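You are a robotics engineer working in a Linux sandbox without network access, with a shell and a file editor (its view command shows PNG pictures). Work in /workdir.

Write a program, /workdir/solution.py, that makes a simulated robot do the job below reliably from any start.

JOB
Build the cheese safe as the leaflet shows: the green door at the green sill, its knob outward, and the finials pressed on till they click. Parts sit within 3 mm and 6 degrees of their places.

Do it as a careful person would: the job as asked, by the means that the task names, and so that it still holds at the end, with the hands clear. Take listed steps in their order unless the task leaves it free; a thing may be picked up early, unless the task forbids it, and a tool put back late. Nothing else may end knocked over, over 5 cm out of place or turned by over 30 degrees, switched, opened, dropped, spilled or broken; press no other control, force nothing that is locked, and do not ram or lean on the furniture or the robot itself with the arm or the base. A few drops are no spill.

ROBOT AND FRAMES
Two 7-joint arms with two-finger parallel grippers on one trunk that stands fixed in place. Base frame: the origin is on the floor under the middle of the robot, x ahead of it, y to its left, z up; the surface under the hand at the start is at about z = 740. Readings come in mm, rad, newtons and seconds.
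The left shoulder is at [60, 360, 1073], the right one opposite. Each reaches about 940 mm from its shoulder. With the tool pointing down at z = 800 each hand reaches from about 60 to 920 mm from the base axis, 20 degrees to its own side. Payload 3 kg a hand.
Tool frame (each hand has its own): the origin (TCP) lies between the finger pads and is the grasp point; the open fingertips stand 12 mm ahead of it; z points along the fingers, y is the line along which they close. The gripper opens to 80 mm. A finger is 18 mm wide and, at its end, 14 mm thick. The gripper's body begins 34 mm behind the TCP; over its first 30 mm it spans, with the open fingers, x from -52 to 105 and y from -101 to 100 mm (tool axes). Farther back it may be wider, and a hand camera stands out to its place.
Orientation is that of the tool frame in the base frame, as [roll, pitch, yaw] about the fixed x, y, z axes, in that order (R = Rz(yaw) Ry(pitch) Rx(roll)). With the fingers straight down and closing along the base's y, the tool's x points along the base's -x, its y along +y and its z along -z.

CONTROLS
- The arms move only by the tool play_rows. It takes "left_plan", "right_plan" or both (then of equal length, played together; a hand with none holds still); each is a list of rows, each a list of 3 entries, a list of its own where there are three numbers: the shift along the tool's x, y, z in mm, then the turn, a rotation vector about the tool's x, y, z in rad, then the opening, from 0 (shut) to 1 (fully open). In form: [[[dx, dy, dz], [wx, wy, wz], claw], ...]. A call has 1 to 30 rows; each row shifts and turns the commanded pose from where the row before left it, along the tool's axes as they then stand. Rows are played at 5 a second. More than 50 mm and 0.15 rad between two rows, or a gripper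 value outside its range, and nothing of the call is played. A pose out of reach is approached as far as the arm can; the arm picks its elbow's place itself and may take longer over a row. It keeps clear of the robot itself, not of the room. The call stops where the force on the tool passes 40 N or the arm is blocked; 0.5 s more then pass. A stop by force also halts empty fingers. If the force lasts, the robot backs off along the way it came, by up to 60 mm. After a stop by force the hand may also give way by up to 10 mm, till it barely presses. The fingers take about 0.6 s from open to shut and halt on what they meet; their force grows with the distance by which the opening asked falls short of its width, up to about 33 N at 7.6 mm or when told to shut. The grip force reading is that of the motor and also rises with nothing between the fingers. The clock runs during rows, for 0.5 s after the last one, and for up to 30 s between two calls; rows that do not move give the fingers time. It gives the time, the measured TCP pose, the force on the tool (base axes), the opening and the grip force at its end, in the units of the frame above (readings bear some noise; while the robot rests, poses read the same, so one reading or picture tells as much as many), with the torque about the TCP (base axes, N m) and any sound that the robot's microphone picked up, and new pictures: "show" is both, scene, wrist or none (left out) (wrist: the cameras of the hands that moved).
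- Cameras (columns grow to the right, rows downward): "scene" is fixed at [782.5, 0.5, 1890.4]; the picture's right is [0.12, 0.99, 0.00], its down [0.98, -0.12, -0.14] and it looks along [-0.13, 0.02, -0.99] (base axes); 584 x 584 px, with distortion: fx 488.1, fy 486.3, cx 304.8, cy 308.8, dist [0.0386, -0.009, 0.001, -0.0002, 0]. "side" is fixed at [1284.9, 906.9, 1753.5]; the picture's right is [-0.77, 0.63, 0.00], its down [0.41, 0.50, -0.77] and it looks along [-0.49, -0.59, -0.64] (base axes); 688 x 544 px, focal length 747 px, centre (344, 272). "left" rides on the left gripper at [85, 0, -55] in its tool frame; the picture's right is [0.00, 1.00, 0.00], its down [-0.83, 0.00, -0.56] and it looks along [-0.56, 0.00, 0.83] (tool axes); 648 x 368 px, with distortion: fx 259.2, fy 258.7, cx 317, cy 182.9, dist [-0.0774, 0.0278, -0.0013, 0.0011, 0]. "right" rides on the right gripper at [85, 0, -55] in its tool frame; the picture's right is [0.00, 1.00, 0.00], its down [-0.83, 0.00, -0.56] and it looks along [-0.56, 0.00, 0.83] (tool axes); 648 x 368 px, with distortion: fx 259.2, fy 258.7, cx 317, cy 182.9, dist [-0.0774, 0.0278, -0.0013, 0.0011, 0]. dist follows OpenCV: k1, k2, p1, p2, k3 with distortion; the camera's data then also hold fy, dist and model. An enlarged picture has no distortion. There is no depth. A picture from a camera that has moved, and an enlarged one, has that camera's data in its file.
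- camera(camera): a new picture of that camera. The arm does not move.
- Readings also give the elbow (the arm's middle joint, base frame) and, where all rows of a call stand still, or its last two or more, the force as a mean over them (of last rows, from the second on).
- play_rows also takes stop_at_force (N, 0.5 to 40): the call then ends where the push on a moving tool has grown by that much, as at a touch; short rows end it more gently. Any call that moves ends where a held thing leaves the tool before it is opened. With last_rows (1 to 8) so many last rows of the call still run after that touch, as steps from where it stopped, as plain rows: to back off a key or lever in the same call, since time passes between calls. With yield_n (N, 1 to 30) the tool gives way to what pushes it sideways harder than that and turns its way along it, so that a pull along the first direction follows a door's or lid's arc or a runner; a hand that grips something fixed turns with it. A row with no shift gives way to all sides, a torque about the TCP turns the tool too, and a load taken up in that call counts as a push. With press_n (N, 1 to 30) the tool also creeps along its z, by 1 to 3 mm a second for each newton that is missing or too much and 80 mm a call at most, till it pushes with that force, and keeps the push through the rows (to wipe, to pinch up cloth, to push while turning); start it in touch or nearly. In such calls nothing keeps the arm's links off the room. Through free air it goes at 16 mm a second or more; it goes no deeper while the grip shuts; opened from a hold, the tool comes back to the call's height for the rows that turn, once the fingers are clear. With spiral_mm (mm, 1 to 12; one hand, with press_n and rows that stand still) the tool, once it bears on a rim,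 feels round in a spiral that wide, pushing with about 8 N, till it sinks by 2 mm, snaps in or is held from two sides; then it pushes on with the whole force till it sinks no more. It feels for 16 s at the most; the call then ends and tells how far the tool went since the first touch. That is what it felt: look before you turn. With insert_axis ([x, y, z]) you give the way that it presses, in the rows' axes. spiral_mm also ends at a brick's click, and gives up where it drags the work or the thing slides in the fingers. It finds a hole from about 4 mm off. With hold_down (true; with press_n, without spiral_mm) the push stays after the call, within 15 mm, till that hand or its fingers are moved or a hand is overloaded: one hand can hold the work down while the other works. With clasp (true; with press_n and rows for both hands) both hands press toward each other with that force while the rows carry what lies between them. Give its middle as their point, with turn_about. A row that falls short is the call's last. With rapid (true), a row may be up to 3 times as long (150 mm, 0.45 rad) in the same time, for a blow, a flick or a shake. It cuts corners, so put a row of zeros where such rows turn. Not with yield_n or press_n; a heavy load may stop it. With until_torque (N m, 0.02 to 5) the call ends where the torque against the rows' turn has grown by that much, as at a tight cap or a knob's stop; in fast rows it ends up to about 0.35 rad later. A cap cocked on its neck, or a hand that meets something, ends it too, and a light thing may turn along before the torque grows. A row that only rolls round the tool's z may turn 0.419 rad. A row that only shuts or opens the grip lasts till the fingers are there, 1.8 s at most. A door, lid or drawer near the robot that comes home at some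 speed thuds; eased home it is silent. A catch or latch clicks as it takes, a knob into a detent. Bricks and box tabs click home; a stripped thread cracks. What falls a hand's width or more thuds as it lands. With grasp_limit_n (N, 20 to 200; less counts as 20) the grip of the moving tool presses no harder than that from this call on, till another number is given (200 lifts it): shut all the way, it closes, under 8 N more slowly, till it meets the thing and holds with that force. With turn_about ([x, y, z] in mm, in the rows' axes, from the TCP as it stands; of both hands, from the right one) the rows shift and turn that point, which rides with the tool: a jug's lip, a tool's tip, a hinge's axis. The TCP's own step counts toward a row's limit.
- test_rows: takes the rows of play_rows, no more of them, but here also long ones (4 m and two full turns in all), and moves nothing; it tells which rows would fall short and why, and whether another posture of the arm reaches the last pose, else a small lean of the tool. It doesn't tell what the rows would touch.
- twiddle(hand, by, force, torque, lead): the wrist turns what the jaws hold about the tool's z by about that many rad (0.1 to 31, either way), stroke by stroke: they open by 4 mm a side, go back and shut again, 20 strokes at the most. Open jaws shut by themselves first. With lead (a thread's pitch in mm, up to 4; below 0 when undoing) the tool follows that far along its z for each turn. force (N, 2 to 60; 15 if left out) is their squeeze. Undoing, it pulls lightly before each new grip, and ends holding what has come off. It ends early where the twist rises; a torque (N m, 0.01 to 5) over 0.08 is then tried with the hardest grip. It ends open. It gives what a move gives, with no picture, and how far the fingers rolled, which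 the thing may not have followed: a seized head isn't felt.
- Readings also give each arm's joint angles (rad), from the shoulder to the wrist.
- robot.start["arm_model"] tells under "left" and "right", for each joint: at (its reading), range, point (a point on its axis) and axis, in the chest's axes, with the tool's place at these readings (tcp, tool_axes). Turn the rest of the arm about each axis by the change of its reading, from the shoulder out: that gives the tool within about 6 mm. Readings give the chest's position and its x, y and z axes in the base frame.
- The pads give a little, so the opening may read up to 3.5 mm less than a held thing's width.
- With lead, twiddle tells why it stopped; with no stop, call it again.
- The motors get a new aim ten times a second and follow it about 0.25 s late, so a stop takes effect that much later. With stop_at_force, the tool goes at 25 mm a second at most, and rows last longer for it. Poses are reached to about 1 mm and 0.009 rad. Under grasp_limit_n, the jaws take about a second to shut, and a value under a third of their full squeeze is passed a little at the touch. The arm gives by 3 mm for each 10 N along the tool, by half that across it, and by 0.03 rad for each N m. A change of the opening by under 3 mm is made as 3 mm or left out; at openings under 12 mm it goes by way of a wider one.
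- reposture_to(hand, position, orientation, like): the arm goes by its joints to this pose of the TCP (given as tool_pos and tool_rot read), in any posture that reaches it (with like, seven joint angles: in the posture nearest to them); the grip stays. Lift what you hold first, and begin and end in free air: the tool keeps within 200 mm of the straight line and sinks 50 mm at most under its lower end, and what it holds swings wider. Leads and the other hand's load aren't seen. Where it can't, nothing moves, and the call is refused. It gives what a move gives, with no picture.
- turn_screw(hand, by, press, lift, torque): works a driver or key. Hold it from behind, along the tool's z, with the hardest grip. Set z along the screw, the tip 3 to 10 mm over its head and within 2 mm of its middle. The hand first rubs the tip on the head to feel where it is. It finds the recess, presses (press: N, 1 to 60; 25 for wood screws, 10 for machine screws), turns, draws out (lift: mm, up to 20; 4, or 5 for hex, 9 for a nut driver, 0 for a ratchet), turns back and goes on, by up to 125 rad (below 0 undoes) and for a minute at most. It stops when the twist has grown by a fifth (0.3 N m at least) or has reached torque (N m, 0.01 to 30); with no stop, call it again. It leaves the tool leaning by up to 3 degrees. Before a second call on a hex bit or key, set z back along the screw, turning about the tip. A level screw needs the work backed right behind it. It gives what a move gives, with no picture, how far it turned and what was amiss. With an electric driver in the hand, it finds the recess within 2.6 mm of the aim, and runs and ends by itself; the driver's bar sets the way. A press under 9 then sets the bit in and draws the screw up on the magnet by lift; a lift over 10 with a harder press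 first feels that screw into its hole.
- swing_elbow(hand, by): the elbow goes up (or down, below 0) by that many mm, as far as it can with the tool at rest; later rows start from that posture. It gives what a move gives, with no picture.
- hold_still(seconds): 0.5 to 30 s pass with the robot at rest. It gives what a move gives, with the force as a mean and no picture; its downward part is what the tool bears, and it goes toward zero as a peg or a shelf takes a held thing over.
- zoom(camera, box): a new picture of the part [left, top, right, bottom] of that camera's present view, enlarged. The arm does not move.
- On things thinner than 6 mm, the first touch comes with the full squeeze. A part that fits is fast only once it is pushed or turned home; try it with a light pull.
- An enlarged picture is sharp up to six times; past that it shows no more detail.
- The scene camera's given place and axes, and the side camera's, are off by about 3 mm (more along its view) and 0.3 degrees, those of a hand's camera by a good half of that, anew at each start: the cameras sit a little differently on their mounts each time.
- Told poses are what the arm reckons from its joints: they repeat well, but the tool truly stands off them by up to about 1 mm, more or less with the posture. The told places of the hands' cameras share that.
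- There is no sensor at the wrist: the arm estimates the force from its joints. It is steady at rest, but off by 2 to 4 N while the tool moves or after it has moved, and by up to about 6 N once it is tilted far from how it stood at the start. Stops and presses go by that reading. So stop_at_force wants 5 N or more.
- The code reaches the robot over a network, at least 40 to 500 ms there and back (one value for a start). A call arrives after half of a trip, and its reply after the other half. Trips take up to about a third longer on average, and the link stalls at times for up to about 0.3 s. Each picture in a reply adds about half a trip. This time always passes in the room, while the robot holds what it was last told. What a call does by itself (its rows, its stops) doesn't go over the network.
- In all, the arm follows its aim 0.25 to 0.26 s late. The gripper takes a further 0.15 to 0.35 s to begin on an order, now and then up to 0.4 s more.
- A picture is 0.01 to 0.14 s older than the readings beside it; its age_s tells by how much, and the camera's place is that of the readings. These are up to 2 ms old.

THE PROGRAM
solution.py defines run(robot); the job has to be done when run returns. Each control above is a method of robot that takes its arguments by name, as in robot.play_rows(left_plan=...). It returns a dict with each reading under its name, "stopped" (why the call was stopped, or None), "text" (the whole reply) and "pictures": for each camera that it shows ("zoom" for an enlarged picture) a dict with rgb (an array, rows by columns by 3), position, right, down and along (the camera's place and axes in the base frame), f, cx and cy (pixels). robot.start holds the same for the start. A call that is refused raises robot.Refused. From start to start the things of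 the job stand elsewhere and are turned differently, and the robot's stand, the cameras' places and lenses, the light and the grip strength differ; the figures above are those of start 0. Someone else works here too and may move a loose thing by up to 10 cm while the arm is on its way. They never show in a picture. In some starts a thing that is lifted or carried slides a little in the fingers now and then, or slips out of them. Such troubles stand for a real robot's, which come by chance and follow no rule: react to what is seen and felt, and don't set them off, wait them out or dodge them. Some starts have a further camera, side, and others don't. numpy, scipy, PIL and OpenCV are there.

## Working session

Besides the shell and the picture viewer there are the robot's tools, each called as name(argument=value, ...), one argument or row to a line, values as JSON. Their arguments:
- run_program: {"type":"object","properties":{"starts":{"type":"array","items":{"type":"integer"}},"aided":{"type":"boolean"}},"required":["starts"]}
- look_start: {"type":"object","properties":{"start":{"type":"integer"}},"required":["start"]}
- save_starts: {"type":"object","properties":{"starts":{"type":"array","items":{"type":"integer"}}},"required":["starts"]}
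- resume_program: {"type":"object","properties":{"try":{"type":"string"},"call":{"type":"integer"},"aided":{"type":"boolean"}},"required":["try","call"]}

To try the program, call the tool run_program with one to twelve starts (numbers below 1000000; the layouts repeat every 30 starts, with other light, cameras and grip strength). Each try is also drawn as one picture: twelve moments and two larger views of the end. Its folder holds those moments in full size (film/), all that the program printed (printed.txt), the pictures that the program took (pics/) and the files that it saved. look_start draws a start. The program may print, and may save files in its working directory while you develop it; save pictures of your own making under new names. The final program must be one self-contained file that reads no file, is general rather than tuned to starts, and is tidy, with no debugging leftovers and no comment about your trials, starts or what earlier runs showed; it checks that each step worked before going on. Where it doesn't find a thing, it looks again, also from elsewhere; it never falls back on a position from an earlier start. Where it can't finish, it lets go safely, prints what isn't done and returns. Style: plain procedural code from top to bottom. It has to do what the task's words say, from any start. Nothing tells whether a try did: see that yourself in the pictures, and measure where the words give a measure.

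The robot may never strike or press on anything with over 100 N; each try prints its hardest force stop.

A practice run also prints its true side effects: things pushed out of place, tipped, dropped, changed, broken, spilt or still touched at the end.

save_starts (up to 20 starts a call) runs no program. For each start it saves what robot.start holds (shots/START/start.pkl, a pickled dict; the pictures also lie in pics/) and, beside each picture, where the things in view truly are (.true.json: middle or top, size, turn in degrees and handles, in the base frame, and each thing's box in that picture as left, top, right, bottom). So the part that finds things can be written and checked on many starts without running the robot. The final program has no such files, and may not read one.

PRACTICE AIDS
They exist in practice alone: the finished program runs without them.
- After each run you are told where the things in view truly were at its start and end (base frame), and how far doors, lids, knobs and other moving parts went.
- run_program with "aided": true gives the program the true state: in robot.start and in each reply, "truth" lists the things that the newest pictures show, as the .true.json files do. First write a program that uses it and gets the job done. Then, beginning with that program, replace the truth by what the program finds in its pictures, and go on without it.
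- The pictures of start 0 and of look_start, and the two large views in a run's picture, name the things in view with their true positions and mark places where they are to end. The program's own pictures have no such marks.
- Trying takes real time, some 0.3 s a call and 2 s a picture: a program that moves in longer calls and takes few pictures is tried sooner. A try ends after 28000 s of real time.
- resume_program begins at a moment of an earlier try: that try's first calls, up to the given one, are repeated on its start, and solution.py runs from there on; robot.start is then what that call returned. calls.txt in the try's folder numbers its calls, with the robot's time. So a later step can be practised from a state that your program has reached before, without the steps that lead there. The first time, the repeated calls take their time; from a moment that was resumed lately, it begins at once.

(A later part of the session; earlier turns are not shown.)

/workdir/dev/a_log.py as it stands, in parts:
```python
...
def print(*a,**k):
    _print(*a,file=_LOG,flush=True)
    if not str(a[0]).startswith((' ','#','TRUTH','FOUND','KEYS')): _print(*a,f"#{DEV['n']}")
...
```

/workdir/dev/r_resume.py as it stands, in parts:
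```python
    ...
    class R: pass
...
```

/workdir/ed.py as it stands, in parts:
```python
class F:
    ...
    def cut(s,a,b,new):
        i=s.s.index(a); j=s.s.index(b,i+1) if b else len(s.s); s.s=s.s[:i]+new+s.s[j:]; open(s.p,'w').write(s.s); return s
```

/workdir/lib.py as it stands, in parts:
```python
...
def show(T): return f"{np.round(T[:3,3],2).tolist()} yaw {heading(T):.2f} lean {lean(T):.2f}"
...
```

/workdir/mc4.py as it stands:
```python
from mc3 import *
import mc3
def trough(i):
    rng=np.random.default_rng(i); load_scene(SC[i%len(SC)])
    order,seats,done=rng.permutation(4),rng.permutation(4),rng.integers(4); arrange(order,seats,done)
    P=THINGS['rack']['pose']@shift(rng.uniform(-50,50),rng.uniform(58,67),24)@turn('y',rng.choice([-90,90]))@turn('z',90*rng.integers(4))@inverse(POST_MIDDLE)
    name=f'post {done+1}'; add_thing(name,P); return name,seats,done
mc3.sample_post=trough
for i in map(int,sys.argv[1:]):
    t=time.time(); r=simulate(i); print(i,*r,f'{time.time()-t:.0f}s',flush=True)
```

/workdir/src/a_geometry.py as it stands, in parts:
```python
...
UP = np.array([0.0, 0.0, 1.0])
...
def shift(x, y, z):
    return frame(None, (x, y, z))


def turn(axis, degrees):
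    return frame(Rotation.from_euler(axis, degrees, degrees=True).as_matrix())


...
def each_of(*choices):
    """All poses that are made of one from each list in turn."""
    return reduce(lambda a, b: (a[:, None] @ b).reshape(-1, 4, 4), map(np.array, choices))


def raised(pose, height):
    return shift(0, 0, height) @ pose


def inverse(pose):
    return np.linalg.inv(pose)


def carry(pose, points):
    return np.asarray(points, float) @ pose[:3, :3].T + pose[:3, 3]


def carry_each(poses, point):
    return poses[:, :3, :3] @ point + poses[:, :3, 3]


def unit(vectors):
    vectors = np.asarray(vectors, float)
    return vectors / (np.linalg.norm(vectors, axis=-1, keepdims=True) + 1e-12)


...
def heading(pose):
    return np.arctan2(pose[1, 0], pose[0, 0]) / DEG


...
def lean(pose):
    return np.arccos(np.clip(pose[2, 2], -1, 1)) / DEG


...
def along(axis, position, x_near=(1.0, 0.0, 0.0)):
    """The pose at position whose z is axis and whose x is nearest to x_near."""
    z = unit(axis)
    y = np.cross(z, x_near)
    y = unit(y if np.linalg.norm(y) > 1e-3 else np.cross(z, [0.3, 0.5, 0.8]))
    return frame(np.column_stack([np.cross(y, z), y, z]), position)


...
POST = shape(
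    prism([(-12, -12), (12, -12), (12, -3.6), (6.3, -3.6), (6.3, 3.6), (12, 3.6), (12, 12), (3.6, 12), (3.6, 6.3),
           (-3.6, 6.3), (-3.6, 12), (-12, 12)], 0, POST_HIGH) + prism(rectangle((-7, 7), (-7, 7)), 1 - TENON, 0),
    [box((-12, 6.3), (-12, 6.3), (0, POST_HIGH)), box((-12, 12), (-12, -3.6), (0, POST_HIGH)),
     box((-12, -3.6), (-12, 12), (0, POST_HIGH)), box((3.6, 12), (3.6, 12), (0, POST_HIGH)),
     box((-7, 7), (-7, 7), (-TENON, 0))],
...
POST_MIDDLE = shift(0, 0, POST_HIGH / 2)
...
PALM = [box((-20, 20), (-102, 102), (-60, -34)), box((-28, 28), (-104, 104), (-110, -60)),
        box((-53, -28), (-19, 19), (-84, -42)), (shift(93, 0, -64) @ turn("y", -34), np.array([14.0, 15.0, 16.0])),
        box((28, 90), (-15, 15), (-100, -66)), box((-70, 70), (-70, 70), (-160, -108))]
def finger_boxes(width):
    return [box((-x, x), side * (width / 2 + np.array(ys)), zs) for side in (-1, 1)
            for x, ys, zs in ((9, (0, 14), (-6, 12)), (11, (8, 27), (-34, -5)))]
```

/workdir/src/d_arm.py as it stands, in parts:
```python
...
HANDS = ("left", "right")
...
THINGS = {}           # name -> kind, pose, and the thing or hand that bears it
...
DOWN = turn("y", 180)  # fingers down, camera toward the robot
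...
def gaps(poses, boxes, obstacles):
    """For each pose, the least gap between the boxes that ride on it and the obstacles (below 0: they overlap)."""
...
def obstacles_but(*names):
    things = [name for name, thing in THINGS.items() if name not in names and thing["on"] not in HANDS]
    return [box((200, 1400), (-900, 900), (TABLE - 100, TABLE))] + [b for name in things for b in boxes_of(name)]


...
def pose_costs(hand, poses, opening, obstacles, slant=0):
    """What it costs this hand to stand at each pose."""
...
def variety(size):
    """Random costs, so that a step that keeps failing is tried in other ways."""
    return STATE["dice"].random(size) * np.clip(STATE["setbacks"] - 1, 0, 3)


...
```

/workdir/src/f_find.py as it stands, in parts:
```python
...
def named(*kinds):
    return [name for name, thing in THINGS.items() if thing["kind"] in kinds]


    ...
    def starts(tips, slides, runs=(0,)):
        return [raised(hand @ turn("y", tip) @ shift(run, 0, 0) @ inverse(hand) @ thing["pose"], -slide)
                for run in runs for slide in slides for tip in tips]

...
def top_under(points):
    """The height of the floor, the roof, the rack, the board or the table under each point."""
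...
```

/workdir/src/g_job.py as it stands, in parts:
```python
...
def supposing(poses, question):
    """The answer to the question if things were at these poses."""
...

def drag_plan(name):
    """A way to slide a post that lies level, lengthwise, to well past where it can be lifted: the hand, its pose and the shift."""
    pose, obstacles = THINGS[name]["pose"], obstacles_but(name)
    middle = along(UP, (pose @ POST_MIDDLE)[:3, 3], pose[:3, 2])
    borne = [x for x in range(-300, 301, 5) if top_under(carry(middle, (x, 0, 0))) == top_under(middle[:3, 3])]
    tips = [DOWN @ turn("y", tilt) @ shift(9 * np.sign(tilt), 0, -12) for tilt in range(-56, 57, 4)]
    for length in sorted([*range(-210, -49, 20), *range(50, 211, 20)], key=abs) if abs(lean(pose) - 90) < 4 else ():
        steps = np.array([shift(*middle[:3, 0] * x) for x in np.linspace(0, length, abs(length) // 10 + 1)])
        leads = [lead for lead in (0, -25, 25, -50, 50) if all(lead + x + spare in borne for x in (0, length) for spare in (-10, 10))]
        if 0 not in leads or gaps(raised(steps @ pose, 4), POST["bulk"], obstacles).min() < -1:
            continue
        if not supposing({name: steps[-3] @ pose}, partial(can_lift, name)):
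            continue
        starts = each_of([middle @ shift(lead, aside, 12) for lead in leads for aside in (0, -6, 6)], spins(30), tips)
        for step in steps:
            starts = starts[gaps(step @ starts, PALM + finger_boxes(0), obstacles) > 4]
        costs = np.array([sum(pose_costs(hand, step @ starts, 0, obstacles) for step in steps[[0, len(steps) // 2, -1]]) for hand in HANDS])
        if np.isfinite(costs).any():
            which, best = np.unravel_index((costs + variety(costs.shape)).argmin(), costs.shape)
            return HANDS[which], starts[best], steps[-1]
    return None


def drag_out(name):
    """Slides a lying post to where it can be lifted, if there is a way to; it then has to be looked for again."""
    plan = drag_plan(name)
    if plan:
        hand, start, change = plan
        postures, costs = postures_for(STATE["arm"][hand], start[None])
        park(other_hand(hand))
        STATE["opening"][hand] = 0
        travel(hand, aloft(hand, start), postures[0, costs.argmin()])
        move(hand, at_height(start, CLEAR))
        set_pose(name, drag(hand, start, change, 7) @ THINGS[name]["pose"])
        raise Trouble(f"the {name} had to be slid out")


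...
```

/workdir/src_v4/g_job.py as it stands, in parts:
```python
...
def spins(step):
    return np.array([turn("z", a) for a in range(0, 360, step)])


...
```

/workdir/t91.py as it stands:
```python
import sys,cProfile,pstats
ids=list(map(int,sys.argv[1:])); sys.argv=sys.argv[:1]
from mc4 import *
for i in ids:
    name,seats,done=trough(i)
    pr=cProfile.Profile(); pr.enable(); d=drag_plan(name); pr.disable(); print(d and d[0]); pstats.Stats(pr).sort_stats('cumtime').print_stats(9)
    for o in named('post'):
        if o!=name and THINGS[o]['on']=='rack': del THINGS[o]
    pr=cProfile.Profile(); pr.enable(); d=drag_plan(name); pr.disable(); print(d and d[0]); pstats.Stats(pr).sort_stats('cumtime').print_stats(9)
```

```bash
cd /workdir; python3 - <<'E'
from ed import F
g=F('src/g_job.py')
g('''        if not supposing({name: steps[-3] @ pose}, partial(can_lift, name)):
            continue
''','')
g('''        if np.isfinite(costs).any():
            which, best = np.unravel_index((costs + variety(costs.shape)).argmin(), costs.shape)
            return HANDS[which], starts[best], steps[-1]''','''        if np.isfinite(costs).any() and supposing({name: steps[-3] @ pose}, partial(can_lift, name)):
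            which, best = np.unravel_index((costs + variety(costs.shape)).argmin(), costs.shape)
            return HANDS[which], starts[best], steps[-1]''')
a=F('src/a_geometry.py')
E
timeout 500 python3 t91.py 2 | grep -v "^$" | cut -c1-150;  (timeout 500 python3 mc4.py $(seq 2 2 23) > o1.txt 2>&1 & timeout 500 python3 mc4.py $(seq 5 2 23) > o2.txt 2>&1; wait); cat o1.txt o2.txt
```

```text
None
         219906 function calls in 11.131 seconds
   Ordered by: cumulative time
   List reduced from 171 to 9 due to restriction <9>
   ncalls  tottime  percall  cumtime  percall filename:lineno(function)
        1    0.021    0.021   11.131   11.131 /workdir/src/g_job.py:543(drag_plan)
      239    4.968    0.021   10.836    0.045 /workdir/src/d_arm.py:72(gaps)
     5347    3.282    0.001    3.282    0.001 {method 'reduce' of 'numpy.ufunc' objects}
      835    0.365    0.000    2.354    0.003 /workdir/src/a_geometry.py:59(unit)
      293    0.000    0.000    1.220    0.004 {method 'sum' of 'numpy.ndarray' objects}
     1691    0.001    0.000    0.422    0.000 {method 'all' of 'numpy.ndarray' objects}
right
         4221322 function calls in 24.553 seconds
   Ordered by: cumulative time
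   List reduced from 199 to 9 due to restriction <9>
   ncalls  tottime  percall  cumtime  percall filename:lineno(function)
        1    0.022    0.022   24.553   24.553 /workdir/src/g_job.py:543(drag_plan)
    12672    8.516    0.001   18.867    0.001 /workdir/src/d_arm.py:72(gaps)
        8    0.000    0.000   11.312    1.414 /workdir/src/g_job.py:441(supposing)
        8    0.000    0.000   11.312    1.414 /workdir/src/g_job.py:458(can_lift)
        8    0.000    0.000   11.312    1.414 {built-in method builtins.next}
     4095    0.069    0.000    9.436    0.002 /workdir/src/d_arm.py:152(pose_costs)
        9    0.070    0.008    7.062    0.785 /workdir/src/d_arm.py:189(carry_plans)
    12158    0.090    0.000    6.733    0.001 /workdir/src/d_arm.py:146(way_gaps)
   159715    5.302    0.000    5.302    0.000 {method 'reduce' of 'numpy.ufunc' objects}
2 seat seat drag[-110.0, -0.0, 0.0] right t52 take8 352s
5 next sb NONE lean90 [725.0, 233.0, 764.0] 351s
7 rack drag[-90.0, 0.0, 0.0] right t52 take8 145s
```

```bash
cd /workdir; python3 - <<'E'
from ed import F
g=F('src/g_job.py')
g.cut('def drag_plan(name):','def drag_out(name):','''def drag_plan(name):
    """A way to slide a post that lies level, lengthwise, to well past where it can be lifted: the hand, its pose and the shift."""
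    pose, obstacles = THINGS[name]["pose"], obstacles_but(name)
    middle, axis = (pose @ POST_MIDDLE)[:3, 3], unit(pose[:3, 2] * [1, 1, 0])
    spots = [shift(lead, aside, 12) for lead in (0, -25, 25, -50, 50) for aside in (0, -6, 6)]
    tips = [DOWN @ turn("y", tilt) @ shift(9 * np.sign(tilt), 0, -12) for tilt in range(-56, 57, 4)]
    for toward in sorted((axis, -axis), key=lambda way: way[0]) if abs(lean(pose) - 90) < 4 else ():
        starts = each_of([along(UP, middle, axis)], spots, spins(90), tips)
        for length in range(0, 221, 10):
            change, leads = shift(*toward * length), np.maximum((carry_each(starts, [0, 0, 12]) - middle) @ toward, 0)
            borne = top_under(middle + np.outer(leads + length + 10, toward)) == top_under(middle)
            starts = starts[borne & (gaps(change @ starts, PALM + finger_boxes(0), obstacles) > 4)]
            if not len(starts) or gaps(raised(change @ pose, 4)[None], POST["bulk"], obstacles)[0] < -1:
                break
            if length > 30 and supposing({name: shift(*toward * (length - 20)) @ pose}, partial(can_lift, name)):
                costs = np.array([sum(pose_costs(hand, step @ starts, 0, obstacles) for step in (np.eye(4), change)) for hand in HANDS])
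                if np.isfinite(costs).any():
                    which, best = np.unravel_index((costs + variety(costs.shape)).argmin(), costs.shape)
                    return HANDS[which], starts[best], change
                break
    return None


''')
E
timeout 500 python3 t91.py 2 | grep -v "^$" | cut -c1-150 | grep -v "/\|ncalls\|Ordered\|List";  (timeout 500 python3 mc4.py $(seq 2 2 23) > o1.txt 2>&1 & timeout 500 python3 mc4.py $(seq 5 2 23) > o2.txt 2>&1; wait); cat o1.txt o2.txt
```

```text
None
         2485 function calls in 0.940 seconds
       46    0.248    0.005    0.248    0.005 {method 'reduce' of 'numpy.ufunc' objects}
        2    0.000    0.000    0.094    0.047 {method 'sum' of 'numpy.ndarray' objects}
       26    0.000    0.000    0.039    0.001 {method 'all' of 'numpy.ndarray' objects}
right
         3490168 function calls in 11.092 seconds
        8    0.000    0.000   10.437    1.305 {built-in method builtins.next}
2 seat next sb NONE lean90 [679.0, -180.0, 764.0] 323s
5 next sb NONE lean90 [725.0, 233.0, 764.0] 199s
7 seat drag[-80.0, 0.0, -0.0] left t24 take8 99s
9 seat drag[-130.0, -0.0, 0.0] right t52 take6 70s
11 seat drag[-60.0, 0.0, 0.0] right t52 take9 38s
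13 seat drag[-50.0, 0.0, -0.0] right t52 take9 51s
```

```bash
cd /workdir; cat > t92.py <<'E'
import sys
ids=list(map(int,sys.argv[1:])); sys.argv=sys.argv[:1]
from mc4 import *
for i in ids:
    name,seats,done=trough(i)
    for o in named('post'):
        if o!=name and THINGS[o]['on']=='rack': del THINGS[o]
    pose, obstacles = THINGS[name]["pose"], obstacles_but(name); R=inverse(THINGS['rack']['pose'])
    print(i,'done',done,'mid in rack',carry(R@pose,[0,0,70]).round(),'rack',show(THINGS['rack']['pose']),[ (R@THINGS[o]['pose'])[:2,3].round().tolist() for o in named('post') if o!=name])
    middle, axis = (pose @ POST_MIDDLE)[:3, 3], unit(pose[:3, 2] * [1, 1, 0])
    spots = [shift(lead, aside, 12) for lead in (0, -25, 25, -50, 50) for aside in (0, -6, 6)]
    tips = [DOWN @ turn("y", tilt) @ shift(9 * np.sign(tilt), 0, -12) for tilt in range(-56, 57, 4)]
    for sp_ in (90,15):
      for toward in sorted((axis, -axis), key=lambda way: way[0])[:1]:
        starts = each_of([along(UP, middle, axis)], spots, spins(sp_), tips)
        for length in range(0, 221, 10):
            change, leads = shift(*toward * length), np.maximum((carry_each(starts, [0, 0, 12]) - middle) @ toward, 0)
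            borne = top_under(middle + np.outer(leads + length + 10, toward)) == top_under(middle)
            starts = starts[borne & (gaps(change @ starts, PALM + finger_boxes(0), obstacles) > 4)]
            if not len(starts): break
            if length%20==0 or length>100:
                costs = np.array([sum(pose_costs(hand, step @ starts, 0, obstacles) for step in (np.eye(4), change)) for hand in HANDS])
                ok=starts[np.isfinite(costs).any(0)]
                print('  ',sp_,length,len(starts),np.isfinite(costs).sum(1),supposing({name: shift(*toward * (length - 20)) @ pose}, partial(can_lift, name)),sorted({(round(heading(s@DOWN)),round(lean(s@DOWN))) for s in ok})[:8])
E
(timeout 500 python3 t92.py 2 > o1.txt 2>&1 & timeout 500 python3 t92.py 5 > o2.txt 2>&1; wait); cat o1.txt o2.txt
```

```text
2 done 1 mid in rack [10. 65. 24.] rack [669.27, -244.58, 740.0] yaw 0.06 lean 0.00 [[68.0, 355.0]]
   90 0 131 [ 16 101] False [(-90, 28), (-90, 32), (-90, 36), (90, 0), (90, 4), (90, 8), (90, 12), (90, 16)]
   90 20 98 [16 68] False [(-90, 28), (-90, 32), (-90, 36), (90, 0), (90, 4), (90, 8), (90, 12), (90, 16)]
   90 40 65 [16 35] False [(-90, 28), (-90, 32), (-90, 36), (90, 48), (90, 52), (90, 56)]
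   90 60 65 [16 35] False [(-90, 28), (-90, 32), (-90, 36), (90, 48), (90, 52), (90, 56)]
   90 80 65 [16 35] False [(-90, 28), (-90, 32), (-90, 36), (90, 48), (90, 52), (90, 56)]
   90 100 52 [10 28] False [(-90, 28), (-90, 32), (-90, 36), (90, 48), (90, 52), (90, 56)]
   90 110 52 [10 28] True [(-90, 28), (-90, 32), (-90, 36), (90, 48), (90, 52), (90, 56)]
   90 120 39 [ 4 21] True [(-90, 28), (-90, 32), (-90, 36), (90, 48), (90, 52), (90, 56)]
   90 130 39 [ 4 21] True [(-90, 28), (-90, 32), (-90, 36), (90, 48), (90, 52), (90, 56)]
   90 140 39 [ 4 21] True [(-90, 28), (-90, 32), (-90, 36), (90, 48), (90, 52), (90, 56)]
   15 0 355 [ 60 222] False [(-105, 24), (-105, 28), (-105, 32), (-105, 36), (-90, 28), (-90, 32), (-90, 36), (-75, 24)]
   15 20 220 [ 45 129] False [(-105, 28), (-105, 32), (-105, 36), (-90, 28), (-90, 32), (-90, 36), (-75, 28), (-75, 32)]
   15 40 167 [43 86] False [(-105, 28), (-105, 32), (-105, 36), (-90, 28), (-90, 32), (-90, 36), (-75, 28), (-75, 32)]
   15 60 159 [40 83] False [(-105, 28), (-105, 32), (-105, 36), (-90, 28), (-90, 32), (-90, 36), (-75, 28), (-75, 32)]
   15 80 159 [40 83] False [(-105, 28), (-105, 32), (-105, 36), (-90, 28), (-90, 32), (-90, 36), (-75, 28), (-75, 32)]
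   15 100 125 [24 63] False [(-105, 28), (-105, 32), (-90, 28), (-90, 32), (-90, 36), (-75, 28), (-75, 32), (-75, 36)]
   15 110 125 [24 63] True [(-105, 28), (-105, 32), (-90, 28), (-90, 32), (-90, 36), (-75, 28), (-75, 32), (-75, 36)]
   15 120 93 [12 45] True [(-90, 28), (-90, 32), (-90, 36), (-75, 28), (-75, 32), (-75, 36), (75, 48), (75, 52)]
   15 130 93 [12 45] True [(-90, 28), (-90, 32), (-90, 36), (-75, 28), (-75, 32), (-75, 36), (75, 48), (75, 52)]
   15 140 84 [12 40] True [(-90, 28), (-90, 32), (-90, 36), (-75, 28), (-75, 32), (-75, 36), (75, 48), (75, 52)]
5 done 2 mid in rack [-45.  61.  24.] rack [679.96, 294.41, 740.0] yaw -179.96 lean 0.00 [[111.0, 357.0], [-49.0, 356.0]]
   90 0 165 [102   0] False [(-90, 0), (-90, 8), (-90, 12), (-90, 16), (-90, 20), (-90, 24), (-90, 28), (-90, 32)]
   90 20 60 [30  0] False [(-90, 48), (-90, 52), (-90, 56)]
   90 40 60 [30  0] False [(-90, 48), (-90, 52), (-90, 56)]
   90 60 60 [30  0] False [(-90, 48), (-90, 52), (-90, 56)]
   90 80 60 [30  0] False [(-90, 48), (-90, 52), (-90, 56)]
   90 100 60 [30  0] False [(-90, 48), (-90, 52), (-90, 56)]
   90 110 60 [30  0] False [(-90, 48), (-90, 52), (-90, 56)]
   90 120 60 [30  0] False [(-90, 48), (-90, 52), (-90, 56)]
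   90 130 48 [24  0] False [(-90, 48), (-90, 52), (-90, 56)]
   90 140 48 [24  0] True [(-90, 48), (-90, 52), (-90, 56)]
   90 150 36 [18  0] True [(-90, 48), (-90, 52), (-90, 56)]
   90 160 36 [18  0] True [(-90, 48), (-90, 52), (-90, 56)]
   90 170 36 [18  0] True [(-90, 48), (-90, 52), (-90, 56)]
   15 0 463 [205   7] False [(-120, 48), (-120, 52), (-105, 28), (-105, 32), (-105, 36), (-105, 40), (-105, 44), (-105, 48)]
   15 20 209 [83  6] False [(-120, 48), (-120, 52), (-105, 36), (-105, 40), (-105, 44), (-105, 48), (-105, 52), (-105, 56)]
   15 40 148 [68  6] False [(-120, 52), (-105, 48), (-105, 52), (-105, 56), (-90, 48), (-90, 52), (-90, 56), (-75, 48)]
   15 60 133 [62  6] False [(-105, 52), (-105, 56), (-90, 48), (-90, 52), (-90, 56), (-75, 52), (-75, 56)]
   15 80 130 [62  6] False [(-105, 52), (-105, 56), (-90, 48), (-90, 52), (-90, 56), (-75, 52), (-75, 56)]
   15 100 130 [62  6] False [(-105, 52), (-105, 56), (-90, 48), (-90, 52), (-90, 56), (-75, 52), (-75, 56)]
   15 110 130 [62  6] False [(-105, 52), (-105, 56), (-90, 48), (-90, 52), (-90, 56), (-75, 52), (-75, 56)]
   15 120 130 [62  6] False [(-105, 52), (-105, 56), (-90, 48), (-90, 52), (-90, 56), (-75, 52), (-75, 56)]
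   15 130 104 [48  2] False [(-105, 52), (-105, 56), (-90, 48), (-90, 52), (-90, 56), (-75, 52), (-75, 56)]
   15 140 104 [48  2] True [(-105, 52), (-105, 56), (-90, 48), (-90, 52), (-90, 56), (-75, 52), (-75, 56)]
   15 150 85 [38  2] True [(-105, 52), (-105, 56), (-90, 48), (-90, 52), (-90, 56), (-75, 52), (-75, 56)]
   15 160 78 [34  0] True [(-105, 52), (-105, 56), (-90, 48), (-90, 52), (-90, 56), (-75, 52), (-75, 56)]
   15 170 78 [34  0] True [(-105, 52), (-105, 56), (-90, 48), (-90, 52), (-90, 56), (-75, 52), (-75, 56)]
```

```bash
cd /workdir; python3 - <<'E'
from ed import F
g=F('src/g_job.py')
g.cut('def drag_plan(name):','def drag_out(name):','''def longest_drag(name, starts, toward):
    """Of these poses of the fingertips on a lying post, the hand and the pose that slide it farthest that way without tipping it, and the shift."""
    pose, obstacles, plan = THINGS[name]["pose"], obstacles_but(name), None
    middle, costs = (pose @ POST_MIDDLE)[:3, 3], variety((len(HANDS), len(starts)))
    leads = np.maximum((carry_each(starts, [0, 0, 12]) - middle) @ toward, 0)
    for length in range(0, 181, 10):
        change = shift(*toward * length)
        costs[:, top_under(middle + np.outer(leads + length + 15, toward)) != top_under(middle)] = np.inf
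        for hand, cost in zip(HANDS, costs):
            cost[cost < np.inf] += pose_costs(hand, change @ starts[cost < np.inf], 0, obstacles) / 10
        if not np.isfinite(costs).any() or gaps(raised(change @ pose, 4)[None], POST["bulk"], obstacles)[0] < -1:
            break
        which, best = np.unravel_index(costs.argmin(), costs.shape)
        plan = HANDS[which], starts[best], change
    return plan


def drag_plan(name):
    """A way to slide a post that lies level, lengthwise, to where it can be lifted."""
    pose = THINGS[name]["pose"]
    if abs(lean(pose) - 90) > 4:
        return None
    middle = along(UP, (pose @ POST_MIDDLE)[:3, 3], pose[:3, 2])
    spots = [middle @ shift(lead, aside, 12) for lead in (0, -25, 25, -50, 50) for aside in (0, -6, 6)]
    starts = each_of(spots, spins(15), [DOWN @ turn("y", tilt) @ shift(9 * np.sign(tilt), 0, -12) for tilt in range(-56, 57, 4)])
    starts = starts[gaps(starts, PALM, obstacles_but()) > 4]
    plans = (longest_drag(name, starts, toward) for toward in sorted((middle[:3, 0], -middle[:3, 0]), key=lambda way: way[0]))
    return next((plan for plan in plans if plan and supposing({name: plan[2] @ pose}, partial(can_lift, name))), None)


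''')
a=F('src/a_geometry.py')
E
grep -n "^from\|^import" src/a_geometry.py; timeout 500 python3 t91.py 2 | grep -v "^$" | cut -c1-150 | grep -v "/\|ncalls\|Ordered\|List";  (timeout 500 python3 mc4.py $(seq 2 2 23) > o1.txt 2>&1 & timeout 500 python3 mc4.py $(seq 5 2 23) > o2.txt 2>&1; wait); cat o1.txt o2.txt
```

```text
1:from contextlib import suppress
2:from functools import partial, reduce
3:from itertools import chain, combinations, islice
5:import cv2
6:import numpy as np
7:from scipy.ndimage import binary_fill_holes, distance_transform_edt, gaussian_filter, map_coordinates
8:from scipy.optimize import linear_sum_assignment
9:from scipy.spatial.transform import Rotation
10:from scipy.stats import qmc
None
         31153 function calls in 2.755 seconds
      543    0.677    0.001    0.677    0.001 {method 'reduce' of 'numpy.ufunc' objects}
       29    0.000    0.000    0.231    0.008 {method 'sum' of 'numpy.ndarray' objects}
        1    0.000    0.000    0.132    0.132 {built-in method builtins.next}
right
         1214077 function calls (1214076 primitive calls) in 5.801 seconds
2 seat seat drag[-110.0, -0.0, 0.0] left t28 take8 139s
4 seat seat next seat drag[-110.0, -0.0, 0.0] right t56 take6 245s
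5 drag[-120.0, -0.0, 0.0] left t52 take7 15s
7 seat drag[-80.0, 0.0, 0.0] left t28 take8 79s
9 seat drag[100.0, 0.0, -0.0] right t52 take8 66s
11 drag[-80.0, 0.0, 0.0] right t52 take8 16s
13 drag[-30.0, 0.0, 0.0] left t48 take10 12s
15 seat drag[-80.0, -0.0, 0.0] right t52 take10 52s
17 seat drag[-90.0, 1.0, 0.0] left t32 take8 64s
19 seat seat drag[100.0, -0.0, -0.0] right t52 take7 123s
21 seat drag[-110.0, -1.0, 0.0] right t56 take11 40s
```

```bash
cd /workdir; sed -i 's/drag(hand, start, change, 7) @/drag(hand, start, change, 9) @/' src/g_job.py; ./build.sh a c o q r; cat dev/o_*.py
```

```text
2372 solution.py
def build():
    for force in (16, 20, 24, 20, 16, 24):
        draw_floor_near(force)
    place_posts()
    park('left');park('right');_truth_dump('end'); PARTS[4:]=[]; STATE['clicks']=4
```

resume_program(
  try="041_start6",
  call=174,
  aided=true,
)

```text
start 6: the program ran to its end; ended at 1274 s after 330 calls; force stops 3, the hardest at 40 N; side effects: none; picture: runs/043_start6/film.png
truly, at the start (base frame, mm): cheese safe floor middle [698.0, 83.0, 752.0], turned -3.0 degrees; grooved post middle [725.0, -95.0, 844.0], turned 90.0 degrees; grooved post middle [655.0, -95.0, 844.0], turned 180.0 degrees; grooved post middle [585.0, -95.0, 844.0], turned 90.0 degrees; grooved post middle [515.0, -95.0, 844.0], turned 0.0 degrees; gauze door middle [731.0, -235.0, 821.0], turned 90.0 degrees; gauze panel middle [655.0, -235.0, 821.0], turned 90.0 degrees; gauze panel middle [585.0, -235.0, 821.0], turned 90.0 degrees; gauze panel middle [515.0, -235.0, 821.0], turned 90.0 degrees; cheese safe roof middle [589.0, 347.0, 789.0], turned 93.0 degrees; wooden finial middle [743.0, 219.0, 756.0], turned -84.0 degrees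; wooden finial middle [752.0, 286.0, 764.0], turned -48.0 degrees; wooden finial middle [735.0, 386.0, 768.0], turned 93.0 degrees; wooden finial middle [731.0, 446.0, 768.0], turned 93.0 degrees; leaflet middle [343.0, 420.0, 873.0], turned 90.0 degrees; panel board middle [620.0, -195.0, 754.0], turned 90.0 degrees
truly, at the end (base frame, mm): cheese safe floor middle [616.0, 73.0, 752.0], turned -1.0 degrees; grooved post middle [534.0, -5.0, 842.0], turned -1.0 degrees; grooved post middle [538.0, 155.0, 842.0], turned -91.0 degrees; grooved post middle [698.0, 151.0, 842.0], turned 179.0 degrees; grooved post middle [694.0, -9.0, 842.0], turned 88.0 degrees; gauze door middle [730.0, -235.0, 821.0], turned 90.0 degrees; gauze panel middle [650.0, -236.0, 821.0], turned 90.0 degrees; gauze panel middle [578.0, -236.0, 821.0], turned 90.0 degrees; gauze panel middle [515.0, -235.0, 821.0], turned 90.0 degrees; cheese safe roof middle [589.0, 347.0, 789.0], turned 93.0 degrees; wooden finial middle [743.0, 219.0, 756.0], turned -84.0 degrees; wooden finial middle [752.0, 286.0, 764.0], turned -48.0 degrees; wooden finial middle [735.0, 386.0, 768.0], turned 93.0 degrees; wooden finial middle [731.0, 446.0, 768.0], turned 93.0 degrees; copper jam pan middle [420.0, -810.0, 905.0], turned 90.0 degrees; leaflet middle [343.0, 420.0, 873.0], turned 90.0 degrees
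CARRY post 1 #39 right c0.5 set_in grip [0.0, 0.0, 135.0] tilt 0 thick 24 slant 0 #39
Taking stock again: the post 1 slipped out of the fingers #50
CARRY post 4 #97 left c4.4 pass_and_set_in grip [6.0, 0.0, 35.0] tilt 26 thick 24 slant 0 #97
SLID post #117 s0.27 d[-19.5, 0.9, 12.5] r[-0.1, -1.7, 0.1] #117
Taking stock again: the post 4 is not where it was #120
CARRY post 1 #174 left c4.5 pass_and_set_in grip [6.0, 0.0, 35.0] tilt 23 thick 24 slant 0 #174
DRAG #225 left tilt 32 want [-110.0, -3.0, 0.0] made [-108.0, -3.0, -0.0] #225
Taking stock again: the post 4 had to be slid out #225
CARRY post 4 #267 left c9.5 pass_and_set_in grip [-0.0, -6.0, 138.0] tilt 45 thick 24 slant 0 #267
The cheese safe is built. #330
calls 330 sim 1273.7 real 1580 #330
```

```bash
cd /workdir; ls runs | tail -3; grep -v "^TRUTH\|^FOUND\|fit_post\|  fit[0-9]\|true#" runs/043_start6/log.txt | cut -c1-190 | tail -40; cat dev/x_*.py
```

```text
041_start6
042_start6
043_start6
CARRY post 1 #39 right c0.5 set_in grip [0.0, 0.0, 135.0] tilt 0 thick 24 slant 0
#42 t556 plan post 1: right c0.5 to set_in [693.0, -10.0] h135 tilt 0/0 yaw -2/88 q[1.0, 0.1, -0.3, 1.9, 0.1, 1.1, 0.6] w24
    #50 r [533.3, -5.7, 1038.3] F[-0.7, 2.0, -1.6] w0.0 {} | stopped in row 4 (right hand): the held thing left the tool; the commanded pose is now the measured one
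Taking stock again: the post 1 slipped out of the fingers
CARRY post 4 #97 left c4.4 pass_and_set_in grip [6.0, 0.0, 35.0] tilt 26 thick 24 slant 0
#100 t707 plan post 4: left c4.4 to pass_and_set_in [470.0, -4.0] h35 tilt 26/26 yaw 2/2 q[0.9, 0.2, -0.3, 1.7, 0.3, 1.6, 0.6] w24
SLID post #117 s0.27 d[-19.5, 0.9, 12.5] r[-0.1, -1.7, 0.1]
Taking stock again: the post 4 is not where it was
    #125 l [472.0, -7.3, 795.0] F[-0.3, -0.1, -0.8] w22.8 {'stop_at_force': 6} | stopped in row 23 (left hand): TOUCH
CARRY post 1 #174 left c4.5 pass_and_set_in grip [6.0, 0.0, 35.0] tilt 23 thick 24 slant 0
#177 t912 plan post 1: left c4.5 to pass_and_set_in [473.0, -9.0] h35 tilt 23/23 yaw 2/2 q[0.9, 0.2, -0.3, 1.8, 0.3, 1.5, 0.6] w24
    #209 r [693.5, -10.0, 899.1] F[1.3, -0.3, -1.5] w23.7 {'stop_at_force': 8} | stopped in row 7 (right hand): TOUCH
    #219 l [607.1, -126.7, 791.3] F[0.4, 0.5, -0.7] w0.0 {'stop_at_force': 6} | stopped in row 8 (left hand): TOUCH
DRAG #225 left tilt 32 want [-110.0, -3.0, 0.0] made [-108.0, -3.0, -0.0]
Taking stock again: the post 4 had to be slid out
CARRY post 4 #267 left c9.5 pass_and_set_in grip [-0.0, -6.0, 138.0] tilt 45 thick 24 slant 0
#270 t1145 plan post 4: left c9.5 to pass_and_set_in [468.0, -135.0] h138 tilt 45/45 yaw -179/-179 q[1.2, 0.1, -0.2, 2.0, -0.9, 0.9, -1.6] w24
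    #317 l [534.0, -4.6, 898.3] F[-1.5, -0.1, -0.3] w24.0 {'stop_at_force': 8} | stopped in row 7 (left hand): TOUCH
    grooves post 2 [697.6, 150.7, 763.6] y178.8 l0.0
    grooves post 3 [537.4, 155.4, 763.5] y-91.7 l0.0
    grooves post 1 [692.9, -9.1, 763.5] y87.6 l0.0
    grooves post 4 [533.1, -4.1, 763.5] y-1.1 l0.0
The cheese safe is built.
calls 330 sim 1273.7 real 1580
_take=take
def take(name,plan):
    if name.startswith('post') and name not in DEV.setdefault('dropped',set()):
        DEV['dropped'].add(name)
        rng=np.random.default_rng(int(abs(STATE['robot'].start['left_tool_pos'][0])*10)+len(DEV['dropped'])+SEED)
        k=rng.integers(-2,14); plan=dict(plan,across=plan['across'][:k+1] if k>=0 else [at_height(plan['pick'],plan['high']+1)])
        _take(name,plan); print('DROP',name,k,tool(plan['hand'])[:3,3].round())
        set_jaws(plan['hand'],30); set_jaws(plan['hand'],0)
    _take(name,plan)
SEED=0
```

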